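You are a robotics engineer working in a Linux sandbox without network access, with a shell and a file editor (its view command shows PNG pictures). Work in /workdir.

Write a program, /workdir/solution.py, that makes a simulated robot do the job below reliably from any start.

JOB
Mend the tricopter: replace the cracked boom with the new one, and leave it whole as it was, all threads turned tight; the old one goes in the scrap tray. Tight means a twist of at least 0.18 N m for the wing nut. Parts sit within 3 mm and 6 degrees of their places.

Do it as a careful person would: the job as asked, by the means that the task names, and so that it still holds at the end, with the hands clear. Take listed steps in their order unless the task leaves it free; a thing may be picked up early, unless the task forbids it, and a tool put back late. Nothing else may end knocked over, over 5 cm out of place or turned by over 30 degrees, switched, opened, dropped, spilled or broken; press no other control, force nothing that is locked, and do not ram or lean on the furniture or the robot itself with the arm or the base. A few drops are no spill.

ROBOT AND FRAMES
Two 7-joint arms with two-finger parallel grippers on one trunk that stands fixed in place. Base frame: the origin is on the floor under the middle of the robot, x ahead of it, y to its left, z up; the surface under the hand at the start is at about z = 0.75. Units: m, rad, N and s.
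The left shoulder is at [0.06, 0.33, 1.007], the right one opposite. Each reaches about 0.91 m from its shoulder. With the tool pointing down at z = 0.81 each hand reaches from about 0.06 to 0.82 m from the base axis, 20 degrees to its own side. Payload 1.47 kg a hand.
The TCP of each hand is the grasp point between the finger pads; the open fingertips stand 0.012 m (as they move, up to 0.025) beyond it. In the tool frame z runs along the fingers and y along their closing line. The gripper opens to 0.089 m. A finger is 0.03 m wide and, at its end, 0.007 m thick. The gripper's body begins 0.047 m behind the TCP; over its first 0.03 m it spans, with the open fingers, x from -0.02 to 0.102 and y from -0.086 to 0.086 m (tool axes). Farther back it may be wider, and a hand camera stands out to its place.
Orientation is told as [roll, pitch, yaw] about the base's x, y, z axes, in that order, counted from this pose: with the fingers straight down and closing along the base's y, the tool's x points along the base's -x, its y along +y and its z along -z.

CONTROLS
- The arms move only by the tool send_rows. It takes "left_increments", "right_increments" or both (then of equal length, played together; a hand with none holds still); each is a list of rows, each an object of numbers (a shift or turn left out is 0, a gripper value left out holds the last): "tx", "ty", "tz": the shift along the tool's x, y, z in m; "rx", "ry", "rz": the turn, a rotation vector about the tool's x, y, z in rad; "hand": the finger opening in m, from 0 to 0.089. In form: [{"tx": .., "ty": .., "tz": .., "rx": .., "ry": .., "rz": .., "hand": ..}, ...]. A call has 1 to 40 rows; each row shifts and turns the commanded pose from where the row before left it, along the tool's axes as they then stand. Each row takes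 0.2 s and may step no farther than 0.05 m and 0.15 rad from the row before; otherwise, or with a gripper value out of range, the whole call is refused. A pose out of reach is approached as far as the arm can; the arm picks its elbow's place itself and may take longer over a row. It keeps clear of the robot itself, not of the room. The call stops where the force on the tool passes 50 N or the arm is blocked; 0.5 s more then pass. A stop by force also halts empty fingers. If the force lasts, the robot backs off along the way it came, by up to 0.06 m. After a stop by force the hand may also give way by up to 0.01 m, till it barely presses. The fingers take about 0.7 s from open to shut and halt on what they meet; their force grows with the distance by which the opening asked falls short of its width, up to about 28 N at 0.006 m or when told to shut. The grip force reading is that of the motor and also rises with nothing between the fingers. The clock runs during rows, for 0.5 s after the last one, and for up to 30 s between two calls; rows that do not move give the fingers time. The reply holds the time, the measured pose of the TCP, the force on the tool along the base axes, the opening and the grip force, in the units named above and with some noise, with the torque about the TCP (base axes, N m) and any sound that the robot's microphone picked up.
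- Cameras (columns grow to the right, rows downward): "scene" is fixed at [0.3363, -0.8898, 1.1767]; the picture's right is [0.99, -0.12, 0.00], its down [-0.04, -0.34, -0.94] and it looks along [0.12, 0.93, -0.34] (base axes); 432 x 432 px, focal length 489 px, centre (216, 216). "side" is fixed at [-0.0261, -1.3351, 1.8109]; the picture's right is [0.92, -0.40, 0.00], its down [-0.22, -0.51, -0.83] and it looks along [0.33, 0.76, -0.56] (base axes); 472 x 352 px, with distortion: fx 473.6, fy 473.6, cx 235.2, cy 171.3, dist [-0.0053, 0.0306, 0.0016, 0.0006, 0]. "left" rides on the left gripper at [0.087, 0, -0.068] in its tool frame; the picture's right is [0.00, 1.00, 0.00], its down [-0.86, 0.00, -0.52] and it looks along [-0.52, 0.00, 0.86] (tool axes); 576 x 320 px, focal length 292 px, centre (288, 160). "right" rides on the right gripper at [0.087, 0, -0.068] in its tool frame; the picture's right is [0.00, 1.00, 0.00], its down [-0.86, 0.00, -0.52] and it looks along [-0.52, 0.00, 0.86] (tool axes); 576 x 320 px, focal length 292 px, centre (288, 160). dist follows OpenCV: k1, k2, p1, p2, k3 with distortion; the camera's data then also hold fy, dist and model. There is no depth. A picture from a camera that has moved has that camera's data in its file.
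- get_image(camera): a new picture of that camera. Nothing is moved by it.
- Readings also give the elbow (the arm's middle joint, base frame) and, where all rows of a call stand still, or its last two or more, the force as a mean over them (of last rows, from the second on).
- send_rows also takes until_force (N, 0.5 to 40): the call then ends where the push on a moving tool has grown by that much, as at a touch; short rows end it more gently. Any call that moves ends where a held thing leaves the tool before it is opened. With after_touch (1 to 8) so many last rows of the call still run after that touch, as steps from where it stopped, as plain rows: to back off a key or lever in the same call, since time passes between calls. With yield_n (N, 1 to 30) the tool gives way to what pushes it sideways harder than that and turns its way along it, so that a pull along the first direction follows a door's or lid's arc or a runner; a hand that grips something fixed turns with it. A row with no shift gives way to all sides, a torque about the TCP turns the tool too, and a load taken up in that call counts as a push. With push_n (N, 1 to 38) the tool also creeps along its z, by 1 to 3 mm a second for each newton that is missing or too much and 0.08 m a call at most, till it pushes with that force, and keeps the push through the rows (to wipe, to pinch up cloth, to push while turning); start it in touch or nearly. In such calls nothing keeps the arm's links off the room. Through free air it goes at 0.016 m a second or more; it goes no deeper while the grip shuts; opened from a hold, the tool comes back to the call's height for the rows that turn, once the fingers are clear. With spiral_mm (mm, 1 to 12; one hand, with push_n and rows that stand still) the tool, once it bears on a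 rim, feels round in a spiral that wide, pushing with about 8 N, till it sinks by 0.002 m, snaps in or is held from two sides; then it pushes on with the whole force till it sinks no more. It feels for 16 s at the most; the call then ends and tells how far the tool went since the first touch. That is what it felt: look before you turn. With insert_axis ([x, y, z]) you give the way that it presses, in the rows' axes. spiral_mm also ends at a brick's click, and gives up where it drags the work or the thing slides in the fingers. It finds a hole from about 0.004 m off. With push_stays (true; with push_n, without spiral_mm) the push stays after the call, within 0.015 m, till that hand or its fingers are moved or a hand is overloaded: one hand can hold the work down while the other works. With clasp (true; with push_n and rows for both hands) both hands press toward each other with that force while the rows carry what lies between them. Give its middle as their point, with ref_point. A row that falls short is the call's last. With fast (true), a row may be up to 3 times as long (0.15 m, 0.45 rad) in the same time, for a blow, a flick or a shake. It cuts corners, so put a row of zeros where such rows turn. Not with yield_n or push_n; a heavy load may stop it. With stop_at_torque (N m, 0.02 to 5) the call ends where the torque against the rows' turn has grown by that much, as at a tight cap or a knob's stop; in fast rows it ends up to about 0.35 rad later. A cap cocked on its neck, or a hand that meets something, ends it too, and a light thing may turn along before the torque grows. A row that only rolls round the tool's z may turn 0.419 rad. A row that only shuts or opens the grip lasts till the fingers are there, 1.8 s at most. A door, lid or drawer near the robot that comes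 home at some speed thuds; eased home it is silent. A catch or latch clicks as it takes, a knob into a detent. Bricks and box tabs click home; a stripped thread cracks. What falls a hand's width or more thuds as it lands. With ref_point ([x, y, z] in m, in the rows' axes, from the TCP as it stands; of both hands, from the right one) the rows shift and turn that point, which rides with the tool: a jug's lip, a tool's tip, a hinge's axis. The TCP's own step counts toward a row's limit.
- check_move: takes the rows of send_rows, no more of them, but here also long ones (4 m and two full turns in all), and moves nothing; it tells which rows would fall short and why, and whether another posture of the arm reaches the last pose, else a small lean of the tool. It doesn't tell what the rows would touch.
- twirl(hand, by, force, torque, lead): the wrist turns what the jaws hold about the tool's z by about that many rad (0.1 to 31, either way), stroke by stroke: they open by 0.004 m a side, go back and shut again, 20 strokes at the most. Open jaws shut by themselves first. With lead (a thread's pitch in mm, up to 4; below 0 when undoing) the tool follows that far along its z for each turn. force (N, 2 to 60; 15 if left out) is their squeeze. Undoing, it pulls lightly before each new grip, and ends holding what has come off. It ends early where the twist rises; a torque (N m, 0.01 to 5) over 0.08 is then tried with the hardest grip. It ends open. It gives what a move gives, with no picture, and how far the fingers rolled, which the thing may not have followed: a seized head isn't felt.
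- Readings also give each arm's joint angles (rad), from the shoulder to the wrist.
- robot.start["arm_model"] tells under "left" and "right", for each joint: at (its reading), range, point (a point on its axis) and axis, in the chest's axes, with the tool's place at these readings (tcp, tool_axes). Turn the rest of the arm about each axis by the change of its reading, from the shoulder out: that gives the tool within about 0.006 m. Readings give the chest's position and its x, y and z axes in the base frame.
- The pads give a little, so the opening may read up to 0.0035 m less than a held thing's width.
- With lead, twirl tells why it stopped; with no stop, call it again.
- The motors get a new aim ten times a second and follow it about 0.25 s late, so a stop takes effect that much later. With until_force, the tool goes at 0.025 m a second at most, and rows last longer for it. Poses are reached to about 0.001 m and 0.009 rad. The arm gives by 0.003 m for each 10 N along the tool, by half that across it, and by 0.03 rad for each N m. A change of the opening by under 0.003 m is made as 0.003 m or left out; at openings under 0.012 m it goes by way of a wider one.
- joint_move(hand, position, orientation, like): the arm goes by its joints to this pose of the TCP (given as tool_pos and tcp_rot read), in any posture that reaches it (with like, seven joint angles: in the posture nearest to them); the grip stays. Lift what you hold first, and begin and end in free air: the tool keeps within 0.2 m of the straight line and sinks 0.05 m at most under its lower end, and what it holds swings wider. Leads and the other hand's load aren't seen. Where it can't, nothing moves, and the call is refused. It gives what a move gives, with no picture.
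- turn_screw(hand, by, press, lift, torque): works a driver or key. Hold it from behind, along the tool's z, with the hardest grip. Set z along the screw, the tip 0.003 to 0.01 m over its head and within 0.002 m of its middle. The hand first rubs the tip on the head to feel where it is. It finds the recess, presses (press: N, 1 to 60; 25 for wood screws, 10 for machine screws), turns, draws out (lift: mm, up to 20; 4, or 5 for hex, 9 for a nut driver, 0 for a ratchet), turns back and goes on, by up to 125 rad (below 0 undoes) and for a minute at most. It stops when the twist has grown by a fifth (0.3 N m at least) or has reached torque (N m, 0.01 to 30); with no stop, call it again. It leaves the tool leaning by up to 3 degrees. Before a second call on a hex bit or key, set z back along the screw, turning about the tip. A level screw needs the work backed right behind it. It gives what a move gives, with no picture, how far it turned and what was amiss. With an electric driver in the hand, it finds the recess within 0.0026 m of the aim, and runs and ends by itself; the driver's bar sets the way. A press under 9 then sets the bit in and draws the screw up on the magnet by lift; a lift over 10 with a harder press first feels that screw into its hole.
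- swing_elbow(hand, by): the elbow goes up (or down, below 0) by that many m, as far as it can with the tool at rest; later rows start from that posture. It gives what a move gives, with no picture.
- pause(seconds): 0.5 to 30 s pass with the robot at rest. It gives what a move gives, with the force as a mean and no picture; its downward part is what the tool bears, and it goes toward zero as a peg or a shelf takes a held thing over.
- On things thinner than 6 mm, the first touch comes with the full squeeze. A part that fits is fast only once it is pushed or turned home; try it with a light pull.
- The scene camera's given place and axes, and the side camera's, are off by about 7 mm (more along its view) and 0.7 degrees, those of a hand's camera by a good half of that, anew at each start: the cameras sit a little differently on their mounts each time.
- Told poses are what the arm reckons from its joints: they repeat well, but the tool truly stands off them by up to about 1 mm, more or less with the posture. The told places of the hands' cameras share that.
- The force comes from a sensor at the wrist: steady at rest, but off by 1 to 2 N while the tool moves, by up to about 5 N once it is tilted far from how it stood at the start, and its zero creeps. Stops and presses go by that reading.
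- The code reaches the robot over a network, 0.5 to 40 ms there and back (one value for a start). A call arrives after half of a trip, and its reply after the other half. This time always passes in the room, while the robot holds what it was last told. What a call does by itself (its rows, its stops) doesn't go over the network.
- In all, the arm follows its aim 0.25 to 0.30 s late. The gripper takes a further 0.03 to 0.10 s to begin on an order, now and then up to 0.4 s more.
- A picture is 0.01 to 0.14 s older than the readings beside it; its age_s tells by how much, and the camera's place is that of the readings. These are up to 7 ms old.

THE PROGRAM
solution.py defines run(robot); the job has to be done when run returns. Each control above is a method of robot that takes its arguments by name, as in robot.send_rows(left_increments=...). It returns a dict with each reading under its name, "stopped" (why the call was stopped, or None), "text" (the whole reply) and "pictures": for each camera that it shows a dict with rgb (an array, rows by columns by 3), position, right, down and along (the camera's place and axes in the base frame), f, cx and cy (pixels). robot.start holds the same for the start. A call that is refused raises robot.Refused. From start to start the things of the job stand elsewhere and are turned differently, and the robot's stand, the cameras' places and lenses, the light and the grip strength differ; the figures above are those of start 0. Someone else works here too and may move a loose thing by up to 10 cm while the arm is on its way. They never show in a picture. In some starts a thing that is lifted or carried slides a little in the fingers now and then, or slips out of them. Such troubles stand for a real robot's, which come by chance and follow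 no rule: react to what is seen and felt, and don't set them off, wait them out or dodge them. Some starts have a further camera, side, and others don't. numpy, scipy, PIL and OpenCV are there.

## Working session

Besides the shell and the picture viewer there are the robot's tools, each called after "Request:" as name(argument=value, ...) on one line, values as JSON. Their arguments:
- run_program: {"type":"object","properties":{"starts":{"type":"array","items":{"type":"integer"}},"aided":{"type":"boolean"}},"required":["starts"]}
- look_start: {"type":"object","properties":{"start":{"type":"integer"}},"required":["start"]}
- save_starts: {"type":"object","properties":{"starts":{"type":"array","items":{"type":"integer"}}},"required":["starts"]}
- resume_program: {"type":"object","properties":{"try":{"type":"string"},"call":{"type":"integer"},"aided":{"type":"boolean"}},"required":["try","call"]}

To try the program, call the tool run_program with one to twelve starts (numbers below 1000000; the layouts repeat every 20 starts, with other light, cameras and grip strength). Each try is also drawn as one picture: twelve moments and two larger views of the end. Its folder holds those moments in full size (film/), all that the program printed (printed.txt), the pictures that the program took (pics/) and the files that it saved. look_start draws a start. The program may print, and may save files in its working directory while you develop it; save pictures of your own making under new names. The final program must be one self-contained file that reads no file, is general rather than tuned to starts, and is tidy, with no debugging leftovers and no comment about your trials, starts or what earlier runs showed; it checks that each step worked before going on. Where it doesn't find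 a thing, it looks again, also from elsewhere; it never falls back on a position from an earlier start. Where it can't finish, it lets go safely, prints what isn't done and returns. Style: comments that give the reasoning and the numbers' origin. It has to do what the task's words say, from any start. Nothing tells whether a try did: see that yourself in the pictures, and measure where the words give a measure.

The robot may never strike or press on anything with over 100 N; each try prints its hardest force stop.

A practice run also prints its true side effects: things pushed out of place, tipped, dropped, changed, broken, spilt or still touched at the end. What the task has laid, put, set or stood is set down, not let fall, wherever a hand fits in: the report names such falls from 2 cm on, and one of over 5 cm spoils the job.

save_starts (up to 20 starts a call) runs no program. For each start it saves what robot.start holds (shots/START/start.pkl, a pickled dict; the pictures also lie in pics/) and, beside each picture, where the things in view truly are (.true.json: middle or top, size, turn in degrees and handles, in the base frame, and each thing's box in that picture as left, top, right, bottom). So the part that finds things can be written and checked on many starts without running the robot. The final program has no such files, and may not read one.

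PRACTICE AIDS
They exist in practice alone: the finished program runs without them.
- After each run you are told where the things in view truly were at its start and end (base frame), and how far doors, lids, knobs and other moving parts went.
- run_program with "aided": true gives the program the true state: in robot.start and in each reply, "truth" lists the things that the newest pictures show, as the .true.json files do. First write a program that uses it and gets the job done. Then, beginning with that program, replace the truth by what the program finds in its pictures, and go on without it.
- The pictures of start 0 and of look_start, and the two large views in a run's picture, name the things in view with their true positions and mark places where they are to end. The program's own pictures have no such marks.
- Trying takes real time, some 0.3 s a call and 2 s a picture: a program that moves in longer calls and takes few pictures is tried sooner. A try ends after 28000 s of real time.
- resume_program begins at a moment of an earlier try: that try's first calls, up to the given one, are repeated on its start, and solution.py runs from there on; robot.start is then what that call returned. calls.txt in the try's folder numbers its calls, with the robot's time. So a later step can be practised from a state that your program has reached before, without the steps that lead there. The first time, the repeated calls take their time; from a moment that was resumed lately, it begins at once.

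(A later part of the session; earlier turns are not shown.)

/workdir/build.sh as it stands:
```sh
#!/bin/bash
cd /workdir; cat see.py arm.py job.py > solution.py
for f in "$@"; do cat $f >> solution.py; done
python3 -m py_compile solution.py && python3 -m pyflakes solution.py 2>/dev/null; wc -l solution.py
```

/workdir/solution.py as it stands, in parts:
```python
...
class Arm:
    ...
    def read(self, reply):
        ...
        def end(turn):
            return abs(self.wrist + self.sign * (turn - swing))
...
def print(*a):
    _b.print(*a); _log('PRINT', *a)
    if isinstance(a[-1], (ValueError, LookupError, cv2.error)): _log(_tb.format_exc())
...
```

```bash
cd /workdir && ./build.sh && cp solution.py solution_062.py && cp job.py job_v12.py && grep -c "development only" solution.py; grep -n "open(\|truth\|import " solution.py | head -20; cat chk.py
```

```text
2262 solution.py
0
12:import math
13:from collections import namedtuple
15:import cv2
16:import numpy as np
17:from scipy import ndimage
18:from scipy.optimize import least_squares
19:from scipy.spatial.transform import Rotation
1319:            self.turn_in_the_open(arm, goal, high, step)
1335:    def turn_in_the_open(self, arm, goal, z, step):
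"""rows: start, hub x y yaw, three booms x y yaw, disc x y yaw, nut x y z  (mm, degrees), old boom x y z, tray x y yaw"""
import sys,math,numpy as np
def wrap(a,p=360): return (a+p/2)%p-p/2
for line in sys.stdin:
    v=list(map(float,line.split()))
    if not v: continue
    n,hub,booms,disc,nut,old,tray=v[0],v[1:4],np.reshape(v[4:13],(3,3)),v[13:16],v[16:19],v[19:22],v[22:25]
    y=math.radians(hub[2]); c=np.array(hub[:2])+29.75*np.array([-math.sin(y),math.cos(y)]); out=[]
    for b in booms:
        k=round(wrap(b[2]-hub[2]+30)/120); a=hub[2]-30+120*k
        out.append('%.1fmm %+.0f°'%(np.linalg.norm(b[:2]-c-79.3*np.array([math.cos(math.radians(a)),math.sin(math.radians(a))])),wrap(b[2]-a)))
    t=math.radians(tray[2]); d=np.array(old[:2])-tray[:2]
    print(int(n),'booms',*out,'| disc %.1fmm %+.0f°'%(np.linalg.norm(disc[:2]-c),wrap(disc[2]-hub[2],60)),'| nut %.1fmm z%d'%(np.linalg.norm(nut[:2]-c),nut[2]),'| old in tray %.0f %.0f z%d'%(d@[math.cos(t),math.sin(t)],d@[-math.sin(t),math.cos(t)],old[2]))
```

Request:
run_program(starts=[210,211,212,213,214,215,216,217,218,219])

```text
start 210: the program ran to its end; ended at 498 s after 336 calls; force stops 0; side effects: none; picture: runs/062_start210/film.png
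truly, at the start (base frame, m): tricopter hub middle [0.617, -0.194, 0.769], turned -119.0 degrees; boom middle [0.597, -0.444, 0.774], turned 134.0 degrees; boom middle [0.713, -0.247, 0.774], turned -29.0 degrees; boom middle [0.641, -0.129, 0.774], turned 91.0 degrees; clamp disc middle [0.643, -0.208, 0.774], turned -119.0 degrees; wing nut middle [0.643, -0.208, 0.791], turned -119.0 degrees; cracked boom middle [0.575, -0.25, 0.774], turned -149.0 degrees; tri scrap top [0.632, 0.067, 0.754], turned -54.0 degrees; scrap tray middle [0.632, 0.067, 0.765], turned -54.0 degrees
truly, at the end (base frame, m): tricopter hub middle [0.619, -0.195, 0.769], turned -119.0 degrees; boom middle [0.576, -0.25, 0.774], turned -149.0 degrees; boom middle [0.714, -0.247, 0.774], turned -28.0 degrees; boom middle [0.643, -0.13, 0.774], turned 91.0 degrees; clamp disc middle [0.644, -0.209, 0.774], turned -119.0 degrees; wing nut middle [0.645, -0.209, 0.791], turned -110.0 degrees; cracked boom middle [0.633, 0.063, 0.778], turned 126.0 degrees; tri scrap top [0.632, 0.067, 0.754], turned -54.0 degrees
Trying again: the part slipped out of the fingers
The wing nut is tightened to 0.32 N m.
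The booms stand straight within 1.5 degrees.
The tricopter is mended.

start 211: the program ran to its end; ended at 601 s after 401 calls; force stops 0; side effects: none; picture: runs/062_start211/film.png
truly, at the start (base frame, m): tricopter hub middle [0.684, -0.109, 0.769], turned -48.0 degrees; boom middle [0.521, -0.454, 0.774], turned -11.0 degrees; boom middle [0.765, -0.036, 0.774], turned 42.0 degrees; boom middle [0.63, -0.064, 0.774], turned 162.0 degrees; clamp disc middle [0.705, -0.089, 0.774], turned -48.0 degrees; wing nut middle [0.705, -0.089, 0.791], turned -48.0 degrees; cracked boom middle [0.722, -0.167, 0.774], turned -78.0 degrees; tri scrap top [0.666, 0.182, 0.754], turned -68.0 degrees; scrap tray middle [0.666, 0.182, 0.765], turned -68.0 degrees
truly, at the end (base frame, m): tricopter hub middle [0.683, -0.111, 0.769], turned -49.0 degrees; boom middle [0.72, -0.169, 0.774], turned -79.0 degrees; boom middle [0.765, -0.038, 0.774], turned 43.0 degrees; boom middle [0.63, -0.066, 0.774], turned 162.0 degrees; clamp disc middle [0.705, -0.091, 0.774], turned -47.0 degrees; wing nut middle [0.705, -0.091, 0.791], turned 77.0 degrees; cracked boom middle [0.664, 0.175, 0.778], turned 112.0 degrees; tri scrap top [0.666, 0.182, 0.754], turned -68.0 degrees
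Trying again: the part slipped out of the fingers
Trying again: the part slipped out of the fingers
Trying again: the part slipped out of the fingers
The wing nut is tightened to 0.30 N m.
The booms stand straight within 1.7 degrees.
The tricopter is mended.

start 212: the program ran to its end; ended at 541 s after 357 calls; force stops 0; side effects: none; picture: runs/062_start212/film.png
truly, at the start (base frame, m): tricopter hub middle [0.578, -0.093, 0.769], turned -28.0 degrees; boom middle [0.379, -0.285, 0.774], turned -21.0 degrees; boom middle [0.629, 0.003, 0.774], turned 62.0 degrees; boom middle [0.512, -0.07, 0.774], turned -178.0 degrees; clamp disc middle [0.592, -0.067, 0.774], turned -28.0 degrees; wing nut middle [0.592, -0.067, 0.791], turned -28.0 degrees; cracked boom middle [0.634, -0.134, 0.774], turned -58.0 degrees; tri scrap top [0.453, 0.18, 0.754], turned -95.0 degrees; scrap tray middle [0.453, 0.18, 0.765], turned -95.0 degrees
truly, at the end (base frame, m): tricopter hub middle [0.58, -0.088, 0.769], turned -28.0 degrees; boom middle [0.636, -0.129, 0.774], turned -58.0 degrees; boom middle [0.632, 0.008, 0.774], turned 62.0 degrees; boom middle [0.514, -0.064, 0.774], turned -179.0 degrees; clamp disc middle [0.593, -0.062, 0.774], turned -26.0 degrees; wing nut middle [0.594, -0.062, 0.791], turned 81.0 degrees; cracked boom middle [0.452, 0.178, 0.778], turned -94.0 degrees; tri scrap top [0.453, 0.18, 0.754], turned -95.0 degrees; receiver card middle [0.552, -0.685, 0.775], turned 180.0 degrees; receiver card middle [0.552, -0.723, 0.775], turned 180.0 degrees; receiver card middle [0.552, -0.761, 0.775], turned 180.0 degrees
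The wing nut is tightened to 0.38 N m.
The booms stand straight within 1.4 degrees.
The tricopter is mended.

start 213: the program ran to its end; ended at 625 s after 435 calls; force stops 0; side effects: none; picture: runs/062_start213/film.png
truly, at the start (base frame, m): tricopter hub middle [0.399, -0.08, 0.769], turned -110.0 degrees; boom middle [0.664, -0.027, 0.774], turned 157.0 degrees; boom middle [0.501, -0.118, 0.774], turned -20.0 degrees; boom middle [0.413, -0.012, 0.774], turned 100.0 degrees; clamp disc middle [0.427, -0.091, 0.774], turned -110.0 degrees; wing nut middle [0.427, -0.091, 0.791], turned -110.0 degrees; cracked boom middle [0.366, -0.141, 0.774], turned -140.0 degrees; tri scrap top [0.637, 0.197, 0.754], turned -66.0 degrees; scrap tray middle [0.637, 0.197, 0.765], turned -66.0 degrees
truly, at the end (base frame, m): tricopter hub middle [0.4, -0.08, 0.769], turned -110.0 degrees; boom middle [0.367, -0.141, 0.774], turned -140.0 degrees; boom middle [0.502, -0.118, 0.774], turned -21.0 degrees; boom middle [0.414, -0.012, 0.774], turned 100.0 degrees; clamp disc middle [0.428, -0.09, 0.774], turned -110.0 degrees; wing nut middle [0.428, -0.09, 0.791], turned -96.0 degrees; cracked boom middle [0.637, 0.196, 0.778], turned 114.0 degrees; tri scrap top [0.637, 0.197, 0.754], turned -66.0 degrees; receiver card middle [0.552, -0.585, 0.775], turned 180.0 degrees; receiver card middle [0.552, -0.623, 0.775], turned 180.0 degrees; receiver card middle [0.552, -0.661, 0.775], turned 180.0 degrees; card holder middle [0.552, -0.665, 0.757], turned -90.0 degrees; timer cover middle [0.649, -0.645, 0.769], turned -87.0 degrees
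Trying again: the part slipped out of the fingers
Trying again: the part slipped out of the fingers
The wing nut is tightened to 0.40 N m.
The booms stand straight within 1.3 degrees.
The tricopter is mended.

start 214: the program ran to its end; ended at 574 s after 393 calls; force stops 0; side effects: none; picture: runs/062_start214/film.png
truly, at the start (base frame, m): tricopter hub middle [0.577, -0.171, 0.769], turned -122.0 degrees; boom middle [0.601, -0.395, 0.774], turned -14.0 degrees; boom middle [0.669, -0.229, 0.774], turned -32.0 degrees; boom middle [0.604, -0.107, 0.774], turned 88.0 degrees; clamp disc middle [0.601, -0.187, 0.774], turned -122.0 degrees; wing nut middle [0.601, -0.187, 0.791], turned -122.0 degrees; cracked boom middle [0.531, -0.224, 0.774], turned -152.0 degrees; tri scrap top [0.638, 0.18, 0.754], turned -77.0 degrees; scrap tray middle [0.638, 0.18, 0.765], turned -77.0 degrees
truly, at the end (base frame, m): tricopter hub middle [0.582, -0.173, 0.769], turned -122.0 degrees; boom middle [0.535, -0.225, 0.774], turned -153.0 degrees; boom middle [0.673, -0.232, 0.774], turned -33.0 degrees; boom middle [0.609, -0.11, 0.774], turned 88.0 degrees; clamp disc middle [0.606, -0.189, 0.774], turned -120.0 degrees; wing nut middle [0.606, -0.189, 0.791], turned -115.0 degrees; cracked boom middle [0.639, 0.177, 0.778], turned 103.0 degrees; tri scrap top [0.638, 0.18, 0.754], turned -77.0 degrees
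The wing nut is tightened to 0.32 N m.
The booms stand straight within 1.4 degrees.
The tricopter is mended.

start 215: the program ran to its end; ended at 540 s after 357 calls; force stops 0; side effects: none; picture: runs/062_start215/film.png
truly, at the start (base frame, m): tricopter hub middle [0.487, -0.14, 0.769], turned -29.0 degrees; boom middle [0.681, -0.014, 0.774], turned 31.0 degrees; boom middle [0.541, -0.045, 0.774], turned 61.0 degrees; boom middle [0.422, -0.115, 0.774], turned -179.0 degrees; clamp disc middle [0.502, -0.115, 0.774], turned -30.0 degrees; wing nut middle [0.502, -0.114, 0.791], turned -29.0 degrees; cracked boom middle [0.542, -0.183, 0.774], turned -59.0 degrees; tri scrap top [0.476, 0.176, 0.754], turned -119.0 degrees; scrap tray middle [0.476, 0.176, 0.765], turned -119.0 degrees
truly, at the end (base frame, m): tricopter hub middle [0.492, -0.134, 0.769], turned -30.0 degrees; boom middle [0.547, -0.178, 0.774], turned -60.0 degrees; boom middle [0.547, -0.04, 0.774], turned 60.0 degrees; boom middle [0.428, -0.109, 0.774], turned -179.0 degrees; clamp disc middle [0.507, -0.11, 0.774], turned -29.0 degrees; wing nut middle [0.507, -0.109, 0.791], turned 87.0 degrees; cracked boom middle [0.477, 0.176, 0.778], turned -120.0 degrees; tri scrap top [0.476, 0.176, 0.754], turned -119.0 degrees; receiver card middle [0.552, -0.585, 0.775], turned 180.0 degrees; receiver card middle [0.552, -0.623, 0.775], turned 180.0 degrees; receiver card middle [0.552, -0.661, 0.775], turned 180.0 degrees; card holder middle [0.552, -0.665, 0.757], turned -90.0 degrees; timer cover middle [0.649, -0.645, 0.769], turned -87.0 degrees
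The wing nut is tightened to 0.32 N m.
The booms stand straight within 1.3 degrees.
The tricopter is mended.

start 216: the program ran to its end; ended at 572 s after 401 calls; force stops 0; side effects: none; picture: runs/062_start216/film.png
truly, at the start (base frame, m): tricopter hub middle [0.539, -0.01, 0.769], turned -120.0 degrees; boom middle [0.399, -0.321, 0.774], turned -20.0 degrees; boom middle [0.633, -0.064, 0.774], turned -30.0 degrees; boom middle [0.564, 0.055, 0.774], turned 90.0 degrees; clamp disc middle [0.564, -0.024, 0.774], turned -120.0 degrees; wing nut middle [0.564, -0.024, 0.791], turned -120.0 degrees; cracked boom middle [0.496, -0.064, 0.774], turned -150.0 degrees; tri scrap top [0.56, 0.266, 0.754], turned -98.0 degrees; scrap tray middle [0.56, 0.266, 0.765], turned -98.0 degrees
truly, at the end (base frame, m): tricopter hub middle [0.54, -0.008, 0.769], turned -119.0 degrees; boom middle [0.498, -0.063, 0.774], turned -149.0 degrees; boom middle [0.636, -0.061, 0.774], turned -29.0 degrees; boom middle [0.565, 0.057, 0.774], turned 91.0 degrees; clamp disc middle [0.566, -0.022, 0.774], turned -118.0 degrees; wing nut middle [0.566, -0.023, 0.791], turned -85.0 degrees; cracked boom middle [0.56, 0.271, 0.778], turned -98.0 degrees; tri scrap top [0.56, 0.266, 0.754], turned -98.0 degrees; receiver card middle [0.602, -0.635, 0.775], turned 180.0 degrees; receiver card middle [0.602, -0.673, 0.775], turned 180.0 degrees; receiver card middle [0.602, -0.711, 0.775], turned 180.0 degrees
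Trying again: the part slipped out of the fingers
The wing nut is tightened to 0.29 N m.
The booms stand straight within 0.8 degrees.
The tricopter is mended.

start 217: the program ran to its end; ended at 508 s after 334 calls; force stops 0; side effects: none; picture: runs/062_start217/film.png
truly, at the start (base frame, m): tricopter hub middle [0.481, -0.093, 0.769], turned -65.0 degrees; boom middle [0.662, -0.209, 0.774], turned 45.0 degrees; boom middle [0.58, -0.047, 0.774], turned 25.0 degrees; boom middle [0.443, -0.035, 0.774], turned 145.0 degrees; clamp disc middle [0.508, -0.081, 0.774], turned -65.0 degrees; wing nut middle [0.508, -0.081, 0.791], turned -65.0 degrees; cracked boom middle [0.501, -0.16, 0.774], turned -95.0 degrees; tri scrap top [0.581, 0.153, 0.754], turned -33.0 degrees; scrap tray middle [0.581, 0.153, 0.765], turned -33.0 degrees
truly, at the end (base frame, m): tricopter hub middle [0.482, -0.094, 0.769], turned -66.0 degrees; boom middle [0.5, -0.161, 0.774], turned -96.0 degrees; boom middle [0.581, -0.05, 0.774], turned 24.0 degrees; boom middle [0.444, -0.035, 0.774], turned 145.0 degrees; clamp disc middle [0.509, -0.082, 0.774], turned -68.0 degrees; wing nut middle [0.509, -0.082, 0.791], turned 84.0 degrees; cracked boom middle [0.575, 0.144, 0.778], turned 148.0 degrees; tri scrap top [0.581, 0.153, 0.754], turned -33.0 degrees; receiver card middle [0.552, -0.585, 0.775], turned 180.0 degrees; receiver card middle [0.552, -0.623, 0.775], turned 180.0 degrees; receiver card middle [0.552, -0.661, 0.775], turned 180.0 degrees; card holder middle [0.552, -0.665, 0.757], turned -90.0 degrees; timer cover middle [0.649, -0.645, 0.769], turned -87.0 degrees
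The wing nut is tightened to 0.36 N m.
The booms stand straight within 1.0 degrees.
The tricopter is mended.

start 218: the program ran to its end; ended at 562 s after 386 calls; force stops 0; side effects: none; picture: runs/062_start218/film.png
truly, at the start (base frame, m): tricopter hub middle [0.587, 0.078, 0.769], turned -168.0 degrees; boom middle [0.541, -0.333, 0.774], turned -152.0 degrees; boom middle [0.61, -0.029, 0.774], turned -78.0 degrees; boom middle [0.653, 0.102, 0.774], turned 42.0 degrees; clamp disc middle [0.593, 0.049, 0.774], turned -168.0 degrees; wing nut middle [0.593, 0.049, 0.791], turned -168.0 degrees; cracked boom middle [0.518, 0.074, 0.774], turned 162.0 degrees; tri scrap top [0.612, 0.318, 0.754], turned -72.0 degrees; scrap tray middle [0.612, 0.318, 0.765], turned -72.0 degrees
truly, at the end (base frame, m): tricopter hub middle [0.588, 0.077, 0.769], turned -168.0 degrees; boom middle [0.518, 0.073, 0.774], turned 162.0 degrees; boom middle [0.609, -0.03, 0.774], turned -80.0 degrees; boom middle [0.653, 0.101, 0.774], turned 42.0 degrees; clamp disc middle [0.593, 0.048, 0.774], turned -168.0 degrees; wing nut middle [0.594, 0.048, 0.791], turned -85.0 degrees; cracked boom middle [0.611, 0.317, 0.778], turned 108.0 degrees; tri scrap top [0.612, 0.318, 0.754], turned -72.0 degrees; receiver card middle [0.552, -0.585, 0.775], turned -180.0 degrees; receiver card middle [0.552, -0.623, 0.775], turned -180.0 degrees; receiver card middle [0.552, -0.661, 0.775], turned -180.0 degrees; card holder middle [0.552, -0.665, 0.757], turned -90.0 degrees; timer cover middle [0.649, -0.645, 0.769], turned -87.0 degrees
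The wing nut is tightened to 0.30 N m.
The booms stand straight within 1.7 degrees.
The tricopter is mended.

start 219: the program ran to its end; ended at 525 s after 354 calls; force stops 0; side effects: none; picture: runs/062_start219/film.png
truly, at the start (base frame, m): tricopter hub middle [0.471, -0.199, 0.769], turned -99.0 degrees; boom middle [0.65, -0.357, 0.774], turned -35.0 degrees; boom middle [0.578, -0.215, 0.774], turned -9.0 degrees; boom middle [0.471, -0.129, 0.774], turned 111.0 degrees; clamp disc middle [0.5, -0.203, 0.774], turned -99.0 degrees; wing nut middle [0.5, -0.203, 0.791], turned -99.0 degrees; cracked boom middle [0.45, -0.265, 0.774], turned -129.0 degrees; tri scrap top [0.669, -0.021, 0.754], turned 97.0 degrees; scrap tray middle [0.669, -0.021, 0.765], turned 97.0 degrees
truly, at the end (base frame, m): tricopter hub middle [0.473, -0.199, 0.769], turned -99.0 degrees; boom middle [0.453, -0.265, 0.774], turned -129.0 degrees; boom middle [0.581, -0.215, 0.774], turned -8.0 degrees; boom middle [0.473, -0.129, 0.774], turned 112.0 degrees; clamp disc middle [0.502, -0.203, 0.774], turned -98.0 degrees; wing nut middle [0.502, -0.203, 0.791], turned -108.0 degrees; cracked boom middle [0.669, -0.021, 0.778], turned -83.0 degrees; tri scrap top [0.669, -0.021, 0.754], turned 97.0 degrees
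The wing nut is tightened to 0.36 N m.
The booms stand straight within 0.8 degrees.
The tricopter is mended.
```

```bash
cd /workdir && python3 chk.py <<'E'
210 619 -195 -119 576 -250 -149 714 -247 -28 643 -130 91 644 -209 -119 645 -209 791 633 63 778 632 67 -54
211 683 -111 -49 720 -169 -79 765 -38 43 630 -66 162 705 -91 -47 705 -91 791 664 175 778 666 182 -68
212 580 -88 -28 636 -129 -58 632 8 62 514 -64 -179 593 -62 -26 594 -62 791 452 178 778 453 180 -95
213 400 -80 -110 367 -141 -140 502 -118 -21 414 -12 100 428 -90 -110 428 -90 791 637 196 778 637 197 -66
214 582 -173 -122 535 -225 -153 673 -232 -33 609 -110 88 606 -189 -120 606 -189 791 639 177 778 638 180 -77
215 492 -134 -30 547 -178 -60 547 -40 60 428 -109 -179 507 -110 -29 507 -109 791 477 176 778 476 176 -119
216 540 -8 -119 498 -63 -149 636 -61 -29 565 57 91 566 -22 -118 566 -23 791 560 271 778 560 266 -98
217 482 -94 -66 500 -161 -96 581 -50 24 444 -35 145 509 -82 -68 509 -82 791 575 144 778 581 153 -33
218 588 77 -168 518 73 162 609 -30 -80 653 101 42 593 48 -168 594 48 791 611 317 778 612 318 -72
219 473 -199 -99 453 -265 -129 581 -215 -8 473 -129 112 502 -203 -98 502 -203 791 669 -21 778 669 -21 97
E
cat runs/062_start211/printed.txt; ls runs/062_start211 runs/062_start211/film
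```

```text
210 booms 1.1mm +0° 0.9mm +1° 0.7mm +0° | disc 1.1mm +0° | nut 0.4mm z791 | old in tray 4 -2 z778
211 booms 0.7mm +0° 1.5mm +2° 0.6mm +1° | disc 0.7mm +2° | nut 0.7mm z791 | old in tray 6 -4 z778
212 booms 0.0mm +0° 0.9mm +0° 0.9mm -1° | disc 1.0mm +2° | nut 0.3mm z791 | old in tray 2 -1 z778
213 booms 0.3mm +0° 0.8mm -1° 0.2mm +0° | disc 0.2mm +0° | nut 0.2mm z791 | old in tray 1 -0 z778
214 booms 2.4mm -1° 1.9mm -1° 1.1mm +0° | disc 1.3mm +2° | nut 1.3mm z791 | old in tray 3 0 z778
215 booms 1.2mm +0° 0.6mm +0° 0.9mm +1° | disc 1.8mm +1° | nut 0.8mm z791 | old in tray -0 1 z778
216 booms 0.3mm +0° 0.6mm +0° 0.4mm +0° | disc 0.4mm +1° | nut 0.6mm z791 | old in tray -5 -1 z778
217 booms 0.9mm +0° 0.7mm +0° 1.1mm +1° | disc 0.2mm -2° | nut 0.2mm z791 | old in tray -0 -11 z778
218 booms 1.0mm +0° 1.7mm -2° 0.1mm +0° | disc 1.2mm +0° | nut 0.2mm z791 | old in tray 1 -1 z778
219 booms 0.6mm +0° 1.1mm +1° 1.1mm +1° | disc 0.8mm +1° | nut 0.8mm z791 | old in tray 0 0 z778
Trying again: the part slipped out of the fingers
Trying again: the part slipped out of the fingers
Trying again: the part slipped out of the fingers
The wing nut is tightened to 0.30 N m.
The booms stand straight within 1.7 degrees.
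The tricopter is mended.
runs/062_start211:
calls.txt
film
film.png
pics
printed.txt
solution.py

runs/062_start211/film:
00_0s.png
01_25s.png
02_47s.png
03_84s.png
04_115s.png
05_150s.png
06_194s.png
07_247s.png
08_307s.png
09_406s.png
10_503s.png
11_601s.png
```

View /workdir/runs/062_start211/film.png

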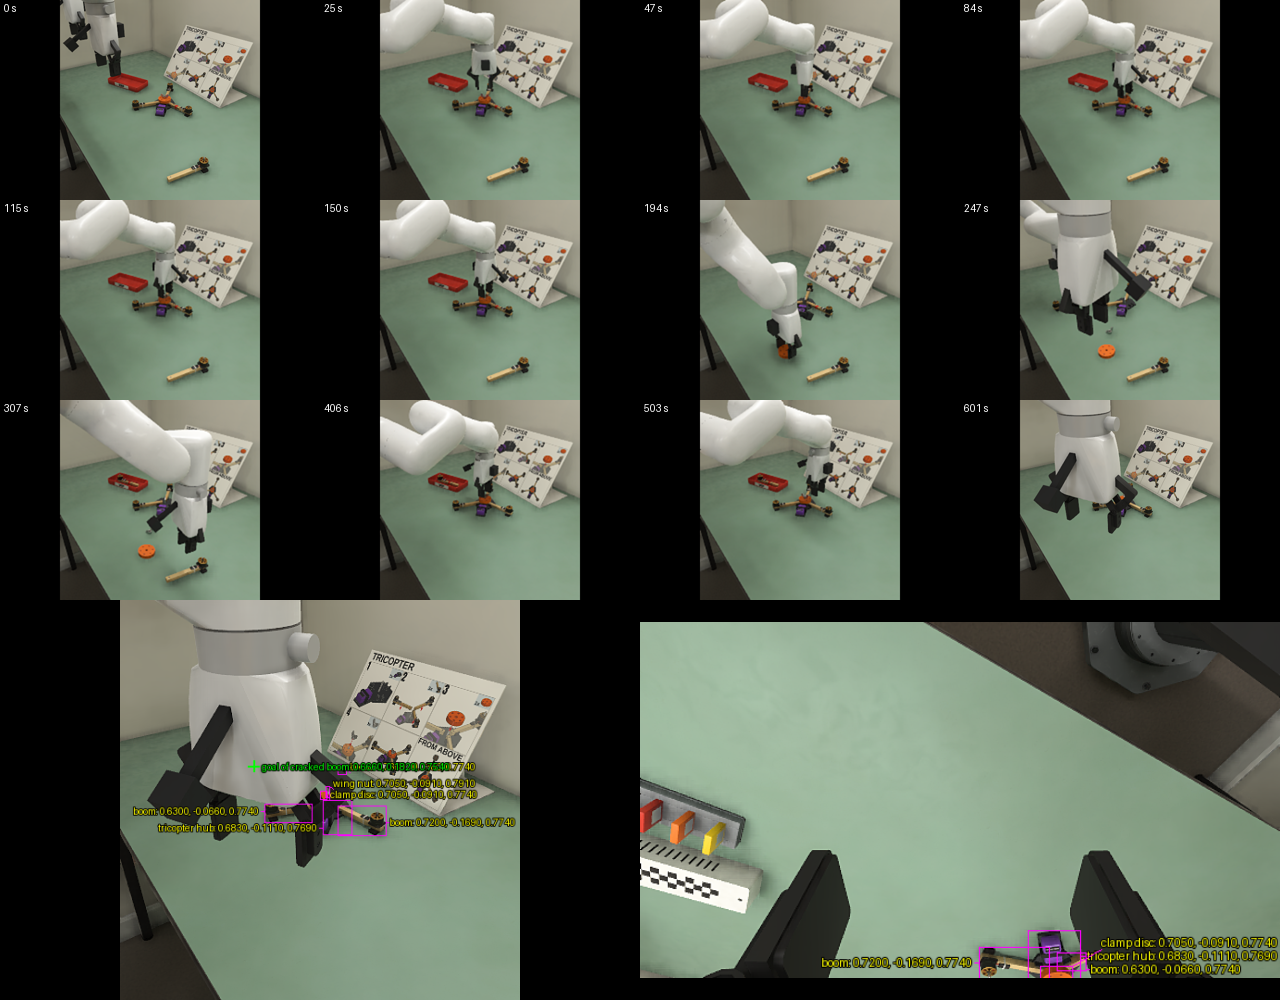

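Request:
run_program(starts=[220,221,222,223,224,225,226,227,228,229])

```text
start 220: the program ran to its end; ended at 542 s after 369 calls; force stops 0; side effects: none; picture: runs/063_start220/film.png
truly, at the start (base frame, m): tricopter hub middle [0.412, -0.032, 0.769], turned -110.0 degrees; boom middle [0.51, -0.319, 0.774], turned 38.0 degrees; boom middle [0.515, -0.068, 0.774], turned -20.0 degrees; boom middle [0.425, 0.036, 0.774], turned 100.0 degrees; clamp disc middle [0.44, -0.042, 0.774], turned -110.0 degrees; wing nut middle [0.44, -0.042, 0.791], turned -110.0 degrees; cracked boom middle [0.379, -0.093, 0.774], turned -140.0 degrees; tri scrap top [0.623, 0.141, 0.754], turned 94.0 degrees; scrap tray middle [0.623, 0.141, 0.765], turned 94.0 degrees; leaflet middle [0.85, 0.128, 0.883], turned -81.0 degrees
truly, at the end (base frame, m): tricopter hub middle [0.411, -0.031, 0.769], turned -110.0 degrees; boom middle [0.378, -0.093, 0.774], turned -139.0 degrees; boom middle [0.513, -0.068, 0.774], turned -20.0 degrees; boom middle [0.426, 0.037, 0.774], turned 99.0 degrees; clamp disc middle [0.439, -0.041, 0.774], turned -109.0 degrees; wing nut middle [0.438, -0.041, 0.791], turned -88.0 degrees; cracked boom middle [0.623, 0.139, 0.778], turned 94.0 degrees; tri scrap top [0.623, 0.141, 0.754], turned 94.0 degrees; receiver card middle [0.552, -0.585, 0.775], turned 180.0 degrees; receiver card middle [0.552, -0.623, 0.775], turned 180.0 degrees; receiver card middle [0.552, -0.661, 0.775], turned 180.0 degrees; card holder middle [0.552, -0.665, 0.757], turned -90.0 degrees; timer cover middle [0.649, -0.645, 0.769], turned -87.0 degrees
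The wing nut is tightened to 0.35 N m.
The booms stand straight within 1.1 degrees.
The tricopter is mended.

start 221: the program ran to its end; ended at 561 s after 368 calls; force stops 0; side effects: none; picture: runs/063_start221/film.png
truly, at the start (base frame, m): tricopter hub middle [0.65, -0.199, 0.769], turned -99.0 degrees; boom middle [0.684, -0.387, 0.774], turned -161.0 degrees; boom middle [0.757, -0.216, 0.774], turned -9.0 degrees; boom middle [0.651, -0.129, 0.774], turned 111.0 degrees; clamp disc middle [0.679, -0.203, 0.774], turned -99.0 degrees; wing nut middle [0.679, -0.203, 0.791], turned -99.0 degrees; cracked boom middle [0.629, -0.265, 0.774], turned -129.0 degrees; tri scrap top [0.68, 0.148, 0.754], turned -101.0 degrees; scrap tray middle [0.68, 0.148, 0.765], turned -101.0 degrees
truly, at the end (base frame, m): tricopter hub middle [0.657, -0.208, 0.769], turned -99.0 degrees; boom middle [0.635, -0.274, 0.774], turned -130.0 degrees; boom middle [0.765, -0.225, 0.774], turned -9.0 degrees; boom middle [0.657, -0.138, 0.774], turned 112.0 degrees; clamp disc middle [0.686, -0.212, 0.774], turned -97.0 degrees; wing nut middle [0.686, -0.212, 0.791], turned -103.0 degrees; cracked boom middle [0.674, 0.144, 0.778], turned 79.0 degrees; tri scrap top [0.68, 0.148, 0.754], turned -101.0 degrees
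The wing nut is tightened to 0.30 N m.
The booms stand straight within 1.5 degrees.
The tricopter is mended.

start 222: the program ran to its end; ended at 566 s after 383 calls; force stops 0; side effects: none; picture: runs/063_start222/film.png
truly, at the start (base frame, m): tricopter hub middle [0.476, -0.065, 0.769], turned -107.0 degrees; boom middle [0.585, -0.264, 0.774], turned 135.0 degrees; boom middle [0.58, -0.097, 0.774], turned -17.0 degrees; boom middle [0.486, 0.004, 0.774], turned 103.0 degrees; clamp disc middle [0.504, -0.074, 0.774], turned -107.0 degrees; wing nut middle [0.504, -0.074, 0.791], turned -107.0 degrees; cracked boom middle [0.446, -0.128, 0.774], turned -137.0 degrees; tri scrap top [0.609, 0.187, 0.754], turned -100.0 degrees; scrap tray middle [0.609, 0.187, 0.765], turned -100.0 degrees
truly, at the end (base frame, m): tricopter hub middle [0.478, -0.069, 0.769], turned -107.0 degrees; boom middle [0.448, -0.131, 0.774], turned -137.0 degrees; boom middle [0.582, -0.101, 0.774], turned -16.0 degrees; boom middle [0.488, 0.0, 0.774], turned 103.0 degrees; clamp disc middle [0.506, -0.077, 0.774], turned -106.0 degrees; wing nut middle [0.506, -0.078, 0.791], turned -98.0 degrees; cracked boom middle [0.607, 0.186, 0.778], turned 80.0 degrees; tri scrap top [0.61, 0.187, 0.754], turned -100.0 degrees
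The wing nut is tightened to 0.43 N m.
The booms stand straight within 1.0 degrees.
The tricopter is mended.

start 223: the program ran to its end; ended at 570 s after 385 calls; force stops 0; side effects: none; picture: runs/063_start223/film.png
truly, at the start (base frame, m): tricopter hub middle [0.51, -0.155, 0.769], turned -102.0 degrees; boom middle [0.641, -0.018, 0.774], turned 154.0 degrees; boom middle [0.616, -0.177, 0.774], turned -12.0 degrees; boom middle [0.514, -0.086, 0.774], turned 108.0 degrees; clamp disc middle [0.539, -0.161, 0.774], turned -102.0 degrees; wing nut middle [0.539, -0.161, 0.791], turned -102.0 degrees; cracked boom middle [0.486, -0.22, 0.774], turned -132.0 degrees; tri scrap top [0.732, 0.245, 0.754], turned -112.0 degrees
truly, at the end (base frame, m): tricopter hub middle [0.509, -0.156, 0.769], turned -106.0 degrees; boom middle [0.481, -0.218, 0.774], turned -136.0 degrees; boom middle [0.614, -0.184, 0.774], turned -15.0 degrees; boom middle [0.518, -0.086, 0.774], turned 104.0 degrees; clamp disc middle [0.538, -0.164, 0.774], turned -107.0 degrees; wing nut middle [0.537, -0.163, 0.791], turned -101.0 degrees; cracked boom middle [0.736, 0.234, 0.778], turned -114.0 degrees; tri scrap top [0.733, 0.245, 0.754], turned -112.0 degrees; receiver card middle [0.602, -0.635, 0.775], turned 180.0 degrees; receiver card middle [0.602, -0.673, 0.775], turned 180.0 degrees; receiver card middle [0.602, -0.711, 0.775], turned 180.0 degrees
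The wing nut is tightened to 0.31 N m.
The booms stand straight within 1.3 degrees.
The tricopter is mended.

start 224: the program ran to its end; ended at 524 s after 347 calls; force stops 0; side effects: none; picture: runs/063_start224/film.png
truly, at the start (base frame, m): tricopter hub middle [0.543, -0.132, 0.769], turned -144.0 degrees; boom middle [0.673, -0.412, 0.774], turned 113.0 degrees; boom middle [0.608, -0.22, 0.774], turned -54.0 degrees; boom middle [0.593, -0.083, 0.774], turned 66.0 degrees; clamp disc middle [0.561, -0.156, 0.774], turned -144.0 degrees; wing nut middle [0.561, -0.156, 0.791], turned -144.0 degrees; cracked boom middle [0.482, -0.164, 0.774], turned -174.0 degrees; tri scrap top [0.525, 0.119, 0.754], turned -92.0 degrees; scrap tray middle [0.525, 0.119, 0.765], turned -92.0 degrees; leaflet middle [0.843, -0.032, 0.883], turned -99.0 degrees
truly, at the end (base frame, m): tricopter hub middle [0.545, -0.134, 0.769], turned -145.0 degrees; boom middle [0.482, -0.165, 0.774], turned -175.0 degrees; boom middle [0.607, -0.223, 0.774], turned -56.0 degrees; boom middle [0.595, -0.086, 0.774], turned 65.0 degrees; clamp disc middle [0.562, -0.157, 0.774], turned -145.0 degrees; wing nut middle [0.562, -0.158, 0.791], turned -99.0 degrees; cracked boom middle [0.525, 0.121, 0.778], turned -92.0 degrees; tri scrap top [0.525, 0.119, 0.754], turned -92.0 degrees; receiver card middle [0.552, -0.735, 0.775], turned 180.0 degrees
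The wing nut is tightened to 0.32 N m.
The booms stand straight within 1.0 degrees.
The tricopter is mended.

start 225: the program ran to its end; ended at 551 s after 379 calls; force stops 0; side effects: none; picture: runs/063_start225/film.png
truly, at the start (base frame, m): tricopter hub middle [0.428, -0.039, 0.769], turned -90.0 degrees; boom middle [0.591, -0.405, 0.774], turned -139.0 degrees; boom middle [0.537, -0.039, 0.774], turned 0.0 degrees; boom middle [0.417, 0.03, 0.774], turned 120.0 degrees; clamp disc middle [0.457, -0.039, 0.774], turned -90.0 degrees; wing nut middle [0.457, -0.039, 0.791], turned -90.0 degrees; cracked boom middle [0.417, -0.108, 0.774], turned -120.0 degrees; tri scrap top [0.617, 0.16, 0.754], turned 137.0 degrees; scrap tray middle [0.617, 0.16, 0.765], turned 137.0 degrees
truly, at the end (base frame, m): tricopter hub middle [0.427, -0.034, 0.769], turned -89.0 degrees; boom middle [0.417, -0.102, 0.774], turned -120.0 degrees; boom middle [0.536, -0.031, 0.774], turned 1.0 degrees; boom middle [0.416, 0.035, 0.774], turned 120.0 degrees; clamp disc middle [0.456, -0.033, 0.774], turned -90.0 degrees; wing nut middle [0.456, -0.033, 0.791], turned -84.0 degrees; cracked boom middle [0.614, 0.162, 0.778], turned 137.0 degrees; tri scrap top [0.617, 0.16, 0.754], turned 137.0 degrees; receiver card middle [0.602, -0.635, 0.775], turned 180.0 degrees; receiver card middle [0.602, -0.673, 0.775], turned 180.0 degrees; receiver card middle [0.602, -0.711, 0.775], turned 180.0 degrees
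The wing nut is tightened to 0.31 N m.
The booms stand straight within 0.8 degrees.
The tricopter is mended.

start 226: the program ran to its end; ended at 531 s after 356 calls; force stops 0; side effects: none; picture: runs/063_start226/film.png
truly, at the start (base frame, m): tricopter hub middle [0.563, -0.224, 0.769], turned -142.0 degrees; boom middle [0.695, -0.467, 0.774], turned 128.0 degrees; boom middle [0.629, -0.31, 0.774], turned -52.0 degrees; boom middle [0.611, -0.174, 0.774], turned 68.0 degrees; clamp disc middle [0.58, -0.247, 0.774], turned -142.0 degrees; wing nut middle [0.58, -0.247, 0.791], turned -142.0 degrees; cracked boom middle [0.502, -0.258, 0.774], turned -172.0 degrees; tri scrap top [0.485, 0.076, 0.754], turned -126.0 degrees; scrap tray middle [0.485, 0.076, 0.765], turned -126.0 degrees
truly, at the end (base frame, m): tricopter hub middle [0.564, -0.233, 0.769], turned -143.0 degrees; boom middle [0.503, -0.265, 0.774], turned -173.0 degrees; boom middle [0.629, -0.32, 0.774], turned -53.0 degrees; boom middle [0.613, -0.183, 0.774], turned 67.0 degrees; clamp disc middle [0.581, -0.256, 0.774], turned -143.0 degrees; wing nut middle [0.582, -0.256, 0.791], turned -111.0 degrees; cracked boom middle [0.485, 0.074, 0.778], turned -127.0 degrees; tri scrap top [0.485, 0.076, 0.754], turned -126.0 degrees
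Trying again: the part slipped out of the fingers
The wing nut is tightened to 0.31 N m.
The booms stand straight within 0.9 degrees.
The tricopter is mended.

start 227: the program ran to its end; ended at 570 s after 369 calls; force stops 0; side effects: none; picture: runs/063_start227/film.png
truly, at the start (base frame, m): tricopter hub middle [0.644, 0.015, 0.769], turned -60.0 degrees; boom middle [0.638, -0.308, 0.774], turned -140.0 degrees; boom middle [0.738, 0.07, 0.774], turned 30.0 degrees; boom middle [0.6, 0.069, 0.774], turned 150.0 degrees; clamp disc middle [0.669, 0.03, 0.774], turned -60.0 degrees; wing nut middle [0.669, 0.03, 0.791], turned -60.0 degrees; cracked boom middle [0.67, -0.049, 0.774], turned -90.0 degrees; tri scrap top [0.738, 0.281, 0.754], turned -80.0 degrees; scrap tray middle [0.738, 0.281, 0.765], turned -80.0 degrees
truly, at the end (base frame, m): tricopter hub middle [0.644, 0.016, 0.769], turned -60.0 degrees; boom middle [0.669, -0.049, 0.774], turned -90.0 degrees; boom middle [0.738, 0.07, 0.774], turned 30.0 degrees; boom middle [0.6, 0.07, 0.774], turned 150.0 degrees; clamp disc middle [0.669, 0.031, 0.774], turned -59.0 degrees; wing nut middle [0.669, 0.031, 0.791], turned 82.0 degrees; cracked boom middle [0.74, 0.29, 0.778], turned 102.0 degrees; tri scrap top [0.738, 0.281, 0.754], turned -80.0 degrees; receiver card middle [0.652, -0.635, 0.775], turned 180.0 degrees
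The wing nut is tightened to 0.39 N m.
The booms stand straight within 0.6 degrees.
The tricopter is mended.

start 228: the program ran to its end; ended at 601 s after 396 calls; force stops 0; side effects: none; picture: runs/063_start228/film.png
truly, at the start (base frame, m): tricopter hub middle [0.553, -0.086, 0.769], turned -63.0 degrees; boom middle [0.555, -0.423, 0.774], turned 5.0 degrees; boom middle [0.65, -0.036, 0.774], turned 27.0 degrees; boom middle [0.512, -0.03, 0.774], turned 147.0 degrees; clamp disc middle [0.579, -0.073, 0.774], turned -63.0 degrees; wing nut middle [0.579, -0.073, 0.791], turned -63.0 degrees; cracked boom middle [0.576, -0.152, 0.774], turned -93.0 degrees; tri scrap top [0.646, 0.136, 0.754], turned -90.0 degrees; scrap tray middle [0.646, 0.136, 0.765], turned -90.0 degrees
truly, at the end (base frame, m): tricopter hub middle [0.549, -0.088, 0.769], turned -63.0 degrees; boom middle [0.571, -0.154, 0.774], turned -93.0 degrees; boom middle [0.646, -0.039, 0.774], turned 26.0 degrees; boom middle [0.508, -0.032, 0.774], turned 147.0 degrees; clamp disc middle [0.575, -0.075, 0.774], turned -62.0 degrees; wing nut middle [0.575, -0.074, 0.791], turned 84.0 degrees; cracked boom middle [0.645, 0.134, 0.778], turned 91.0 degrees; tri scrap top [0.646, 0.136, 0.754], turned -90.0 degrees
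Trying again: the part slipped out of the fingers
The wing nut is tightened to 0.33 N m.
The booms stand straight within 1.3 degrees.
The tricopter is mended.

start 229: the program ran to its end; ended at 525 s after 359 calls; force stops 0; side effects: none; picture: runs/063_start229/film.png
truly, at the start (base frame, m): tricopter hub middle [0.449, -0.025, 0.769], turned -33.0 degrees; boom middle [0.699, -0.203, 0.774], turned -5.0 degrees; boom middle [0.509, 0.066, 0.774], turned 57.0 degrees; boom middle [0.386, 0.004, 0.774], turned 177.0 degrees; clamp disc middle [0.465, 0.0, 0.774], turned -33.0 degrees; wing nut middle [0.465, 0.0, 0.791], turned -33.0 degrees; cracked boom middle [0.501, -0.071, 0.774], turned -63.0 degrees; tri scrap top [0.67, 0.256, 0.754], turned -60.0 degrees; scrap tray middle [0.67, 0.256, 0.765], turned -60.0 degrees
truly, at the end (base frame, m): tricopter hub middle [0.448, -0.022, 0.769], turned -33.0 degrees; boom middle [0.5, -0.068, 0.774], turned -63.0 degrees; boom middle [0.507, 0.069, 0.774], turned 57.0 degrees; boom middle [0.384, 0.006, 0.774], turned 178.0 degrees; clamp disc middle [0.463, 0.002, 0.774], turned -32.0 degrees; wing nut middle [0.464, 0.002, 0.791], turned 101.0 degrees; cracked boom middle [0.671, 0.257, 0.778], turned 119.0 degrees; tri scrap top [0.67, 0.256, 0.754], turned -60.0 degrees; receiver card middle [0.602, -0.635, 0.775], turned 180.0 degrees; receiver card middle [0.602, -0.673, 0.775], turned 180.0 degrees; receiver card middle [0.602, -0.711, 0.775], turned 180.0 degrees
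The wing nut is tightened to 0.31 N m.
The booms stand straight within 0.7 degrees.
The tricopter is mended.
```

```bash
cd /workdir && sed -n 1,30p solution.py; echo ...; grep -n -i "start[ _]*[0-9]\|trial\|earlier run\|practice\|debug\|TODO\|aided\|try showed\|in tests\|was seen" solution.py; python3 -m pyflakes solution.py; awk 'length>120' solution.py; cmp solution.py solution_062.py && echo same; grep -n "#" see.py | cut -c1-150 | sed -n 1,90p
```

```text
"""Mend the tricopter: swap its cracked boom for the new one.

The three booms sit with a pin each in the hub, under a clamp disc that a wing nut holds down on a stud. So the
order is: nut off, disc off, cracked boom into the scrap tray, new boom in, disc on, nut on and tight.

All places come from the two hand cameras. They give no depth, but the table's height is felt first and the parts'
shapes are known, so a part's outline in one picture fixes its pose. Each part is looked at again just before it is
gripped, and each step is checked by sight or by feel. A step that goes wrong is begun again from what is then seen.

Units are m, rad and N. Sections: frames, the parts, pictures, finding each part, the arms, the job.
"""
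import math
from collections import namedtuple

import cv2
import numpy as np
from scipy import ndimage
from scipy.optimize import least_squares
from scipy.spatial.transform import Rotation

# ================================================================ frames
# A pose is a 4 x 4 matrix in the base frame. A hand's pose follows the robot's roll, pitch and yaw: its z points
# up, against the fingers, its y along their closing line and its x the way that its camera looks.

FLIP = np.diag([-1.0, 1.0, -1.0])       # from a hand's axes to the tool axes that rows are given in
UP = np.array([0.0, 0.0, 1.0])
THIRD = 2 * math.pi / 3


def wrap(angle, period=2 * math.pi):
...
same
21:# ================================================================ frames
22:# A pose is a 4 x 4 matrix in the base frame. A hand's pose follows the robot's roll, pitch and yaw: its z points
23:# up, against the fingers, its y along their closing line and its x the way that its camera looks.
25:FLIP = np.diag([-1.0, 1.0, -1.0])       # from a hand's axes to the tool axes that rows are given in
132:# ================================================================ the parts
133:# The numbers here are the kit's dimensions. A part is a few convex pieces, each given by its corners in the part's
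134:# own frame, whose origin lies in the plane that the part stands on.
136:# The hub is a dark hexagonal plate with the stud in its middle and guide walls round three seats. Its x axis runs
137:# along the cracked boom's seat; the purple battery sticks out 60 degrees clockwise of that.
138:DISC_Z, NUT_Z, STUD_Z = 0.018, 0.030, 0.038         # undersides of the fitted disc and nut, and the stud's top
139:PITCH = 0.001                                       # of the M6 stud
140:PIN_R = 0.021                                       # from the stud to each boom's pin
147:# A boom is a wooden stick, 12 mm square, that stands on its pin (the origin) and on a foot under the motor. The
148:# pin's head shows on top as a rivet. From above, the stick's outer end is hidden by black wiring and the motor.
157:# The clamp disc is orange, with six dark dots on either face.
161:# The wing nut is bright steel: a round body and two flat wings in its x-z plane, 35 mm from tip to tip.
168:# The scrap tray is red.
212:# ================================================================ pictures
214:# A hand camera's place and axes (right, down, along) in the tool frame, from the robot's description.
217:CLIPPED = 249       # with the grain, a channel this near to 255 is overexposed
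219:# A plan of all that the two arms reach, in cells of 5 mm.
302:        tint = np.float32([0.87, 1.0, 0.81])            # the table's green under a lamp, if too little of it shows
305:        # On the table, green clips first; it is restored from red.
322:        green = (g - r) / np.maximum(g, 0.3) / 0.167    # 1 on the table, in shadow too, and 0 on grey
332:        self.timber = self.wood | self.glare            # lit wood is the first thing to turn white
445:# ================================================================ finding the clamp disc
452:    # A dot is darker than the whole of a ring 4 mm (10 steps) round it. No edge or shadow is.
510:# ================================================================ finding booms
553:        length, width = np.sqrt(12 * np.maximum(spread[::-1], 0))       # a bar's variance is its length^2 / 12
623:# ================================================================ finding the hub
642:    # Along each normal, in half pixels: the edge is the middle of the steepest rise in brightness over 3 px.
669:    # The plate looks the same every sixth of a turn; the battery tells if it has been turned that far.
687:    while inside.max() > 0.028:                         # the plate's middle lies 43 mm from its sides
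705:# ================================================================ finding the tray
711:    def score(T):                                       # each mm from the prior has to gain two pixels
724:# ================================================================ finding the wing nut
759:    def score(T):                                       # the squared difference, less its constant part
810:# ================================================================ finding a grip on a part in any pose
811:# A part that has fallen onto or against something fits none of the poses above. Then four views from all round
812:# give its rough body, and a pinch is sought for which the fingers find room.
python3.13: No module named pyflakes
```

```bash
cd /workdir && python3 chk.py <<'E'
220 411 -31 -110 378 -93 -139 513 -68 -20 426 37 99 439 -41 -109 438 -41 791 623 139 778 623 141 94
221 657 -208 -99 635 -274 -130 765 -225 -9 657 -138 112 686 -212 -97 686 -212 791 674 144 778 680 148 -101
222 478 -69 -107 448 -131 -137 582 -101 -16 488 0 103 506 -77 -106 506 -78 791 607 186 778 610 187 -100
223 509 -156 -106 481 -218 -136 614 -184 -15 518 -86 104 538 -164 -107 537 -163 791 736 234 778 733 245 -112
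224 545 -134 -145 482 -165 -175 607 -223 -56 595 -86 65 562 -157 -145 562 -158 791 525 121 778 525 119 -92
225 427 -34 -89 417 -102 -120 536 -31 1 416 35 120 456 -33 -90 456 -33 791 614 162 778 617 160 137
226 564 -233 -143 503 -265 -173 629 -320 -53 613 -183 67 581 -256 -143 582 -256 791 485 74 778 485 76 -126
227 644 16 -60 669 -49 -90 738 70 30 600 70 150 669 31 -59 669 31 791 740 290 778 738 281 -80
228 549 -88 -63 571 -154 -93 646 -39 26 508 -32 147 575 -75 -62 575 -74 791 645 134 778 646 136 -90
229 448 -22 -33 500 -68 -63 507 69 57 384 6 178 463 2 -32 464 2 791 671 257 778 670 256 -60
E
python3 - <<'E'
import ast,re
src=open('/workdir/solution.py').read(); t=ast.parse(src)
names=[n.name for n in ast.walk(t) if isinstance(n,(ast.FunctionDef,ast.ClassDef))]+[x.id for n in t.body if isinstance(n,ast.Assign) for g in n.targets for x in ast.walk(g) if isinstance(x,ast.Name)]
print('unused:',[n for n in names if len(re.findall(r'\b'+n+r'\b',src))<2])
E
head -5 runs/063_start226/calls.txt; grep -il "thud\|crack" runs/06[23]_*/calls.txt; cmp solution.py runs/063_start229/solution.py && echo "same as tried"
python3 - <<'E'
import cv2,glob,numpy as np
ims=[]
for n in range(220,230):
    f=sorted(glob.glob(f'/workdir/runs/063_start{n}/pics/*_right.png'))[-1]
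    im=cv2.resize(cv2.imread(f),None,fx=0.68,fy=0.68,interpolation=cv2.INTER_AREA); cv2.putText(im,str(n),(4,18),0,0.6,(0,255,255),2); ims.append(im)
cv2.imwrite('/workdir/v/end.png',np.vstack([np.hstack(ims[:5]),np.hstack(ims[5:])]))
E
```

```text
220 booms 0.9mm +1° 0.6mm +0° 0.8mm -1° | disc 0.2mm +1° | nut 1.0mm z791 | old in tray -2 0 z778
221 booms 1.5mm -1° 0.3mm +0° 1.1mm +1° | disc 0.8mm +2° | nut 0.8mm z791 | old in tray 5 -5 z778
222 booms 0.9mm +0° 0.3mm +1° 0.7mm +0° | disc 0.8mm +1° | nut 0.5mm z791 | old in tray 2 -3 z778
223 booms 1.4mm +0° 2.1mm +1° 1.3mm +0° | disc 0.4mm -1° | nut 1.3mm z791 | old in tray 9 7 z778
224 booms 1.1mm +0° 0.6mm -1° 0.8mm +0° | disc 1.4mm +0° | nut 0.4mm z791 | old in tray -2 -0 z778
225 booms 1.5mm -1° 1.1mm +0° 0.5mm -1° | disc 0.9mm -1° | nut 0.9mm z791 | old in tray 4 1 z778
226 booms 1.4mm +0° 0.6mm +0° 0.8mm +0° | disc 1.2mm +0° | nut 0.8mm z791 | old in tray 2 1 z778
227 booms 1.0mm +0° 0.7mm +0° 1.2mm +0° | disc 0.8mm +1° | nut 0.8mm z791 | old in tray -9 4 z778
228 booms 0.5mm +0° 0.5mm -1° 1.2mm +0° | disc 0.7mm +1° | nut 0.7mm z791 | old in tray 2 -1 z778
229 booms 0.4mm +0° 0.6mm +0° 1.5mm +1° | disc 1.5mm +1° | nut 1.0mm z791 | old in tray -0 1 z778
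unused: ['run', '__call__']
1 0.9 s swing_elbow
2 2.5 s joint_move
3 3.7 s swing_elbow
4 10.2 s joint_move
5 11.1 s send_rows
same as tried
```

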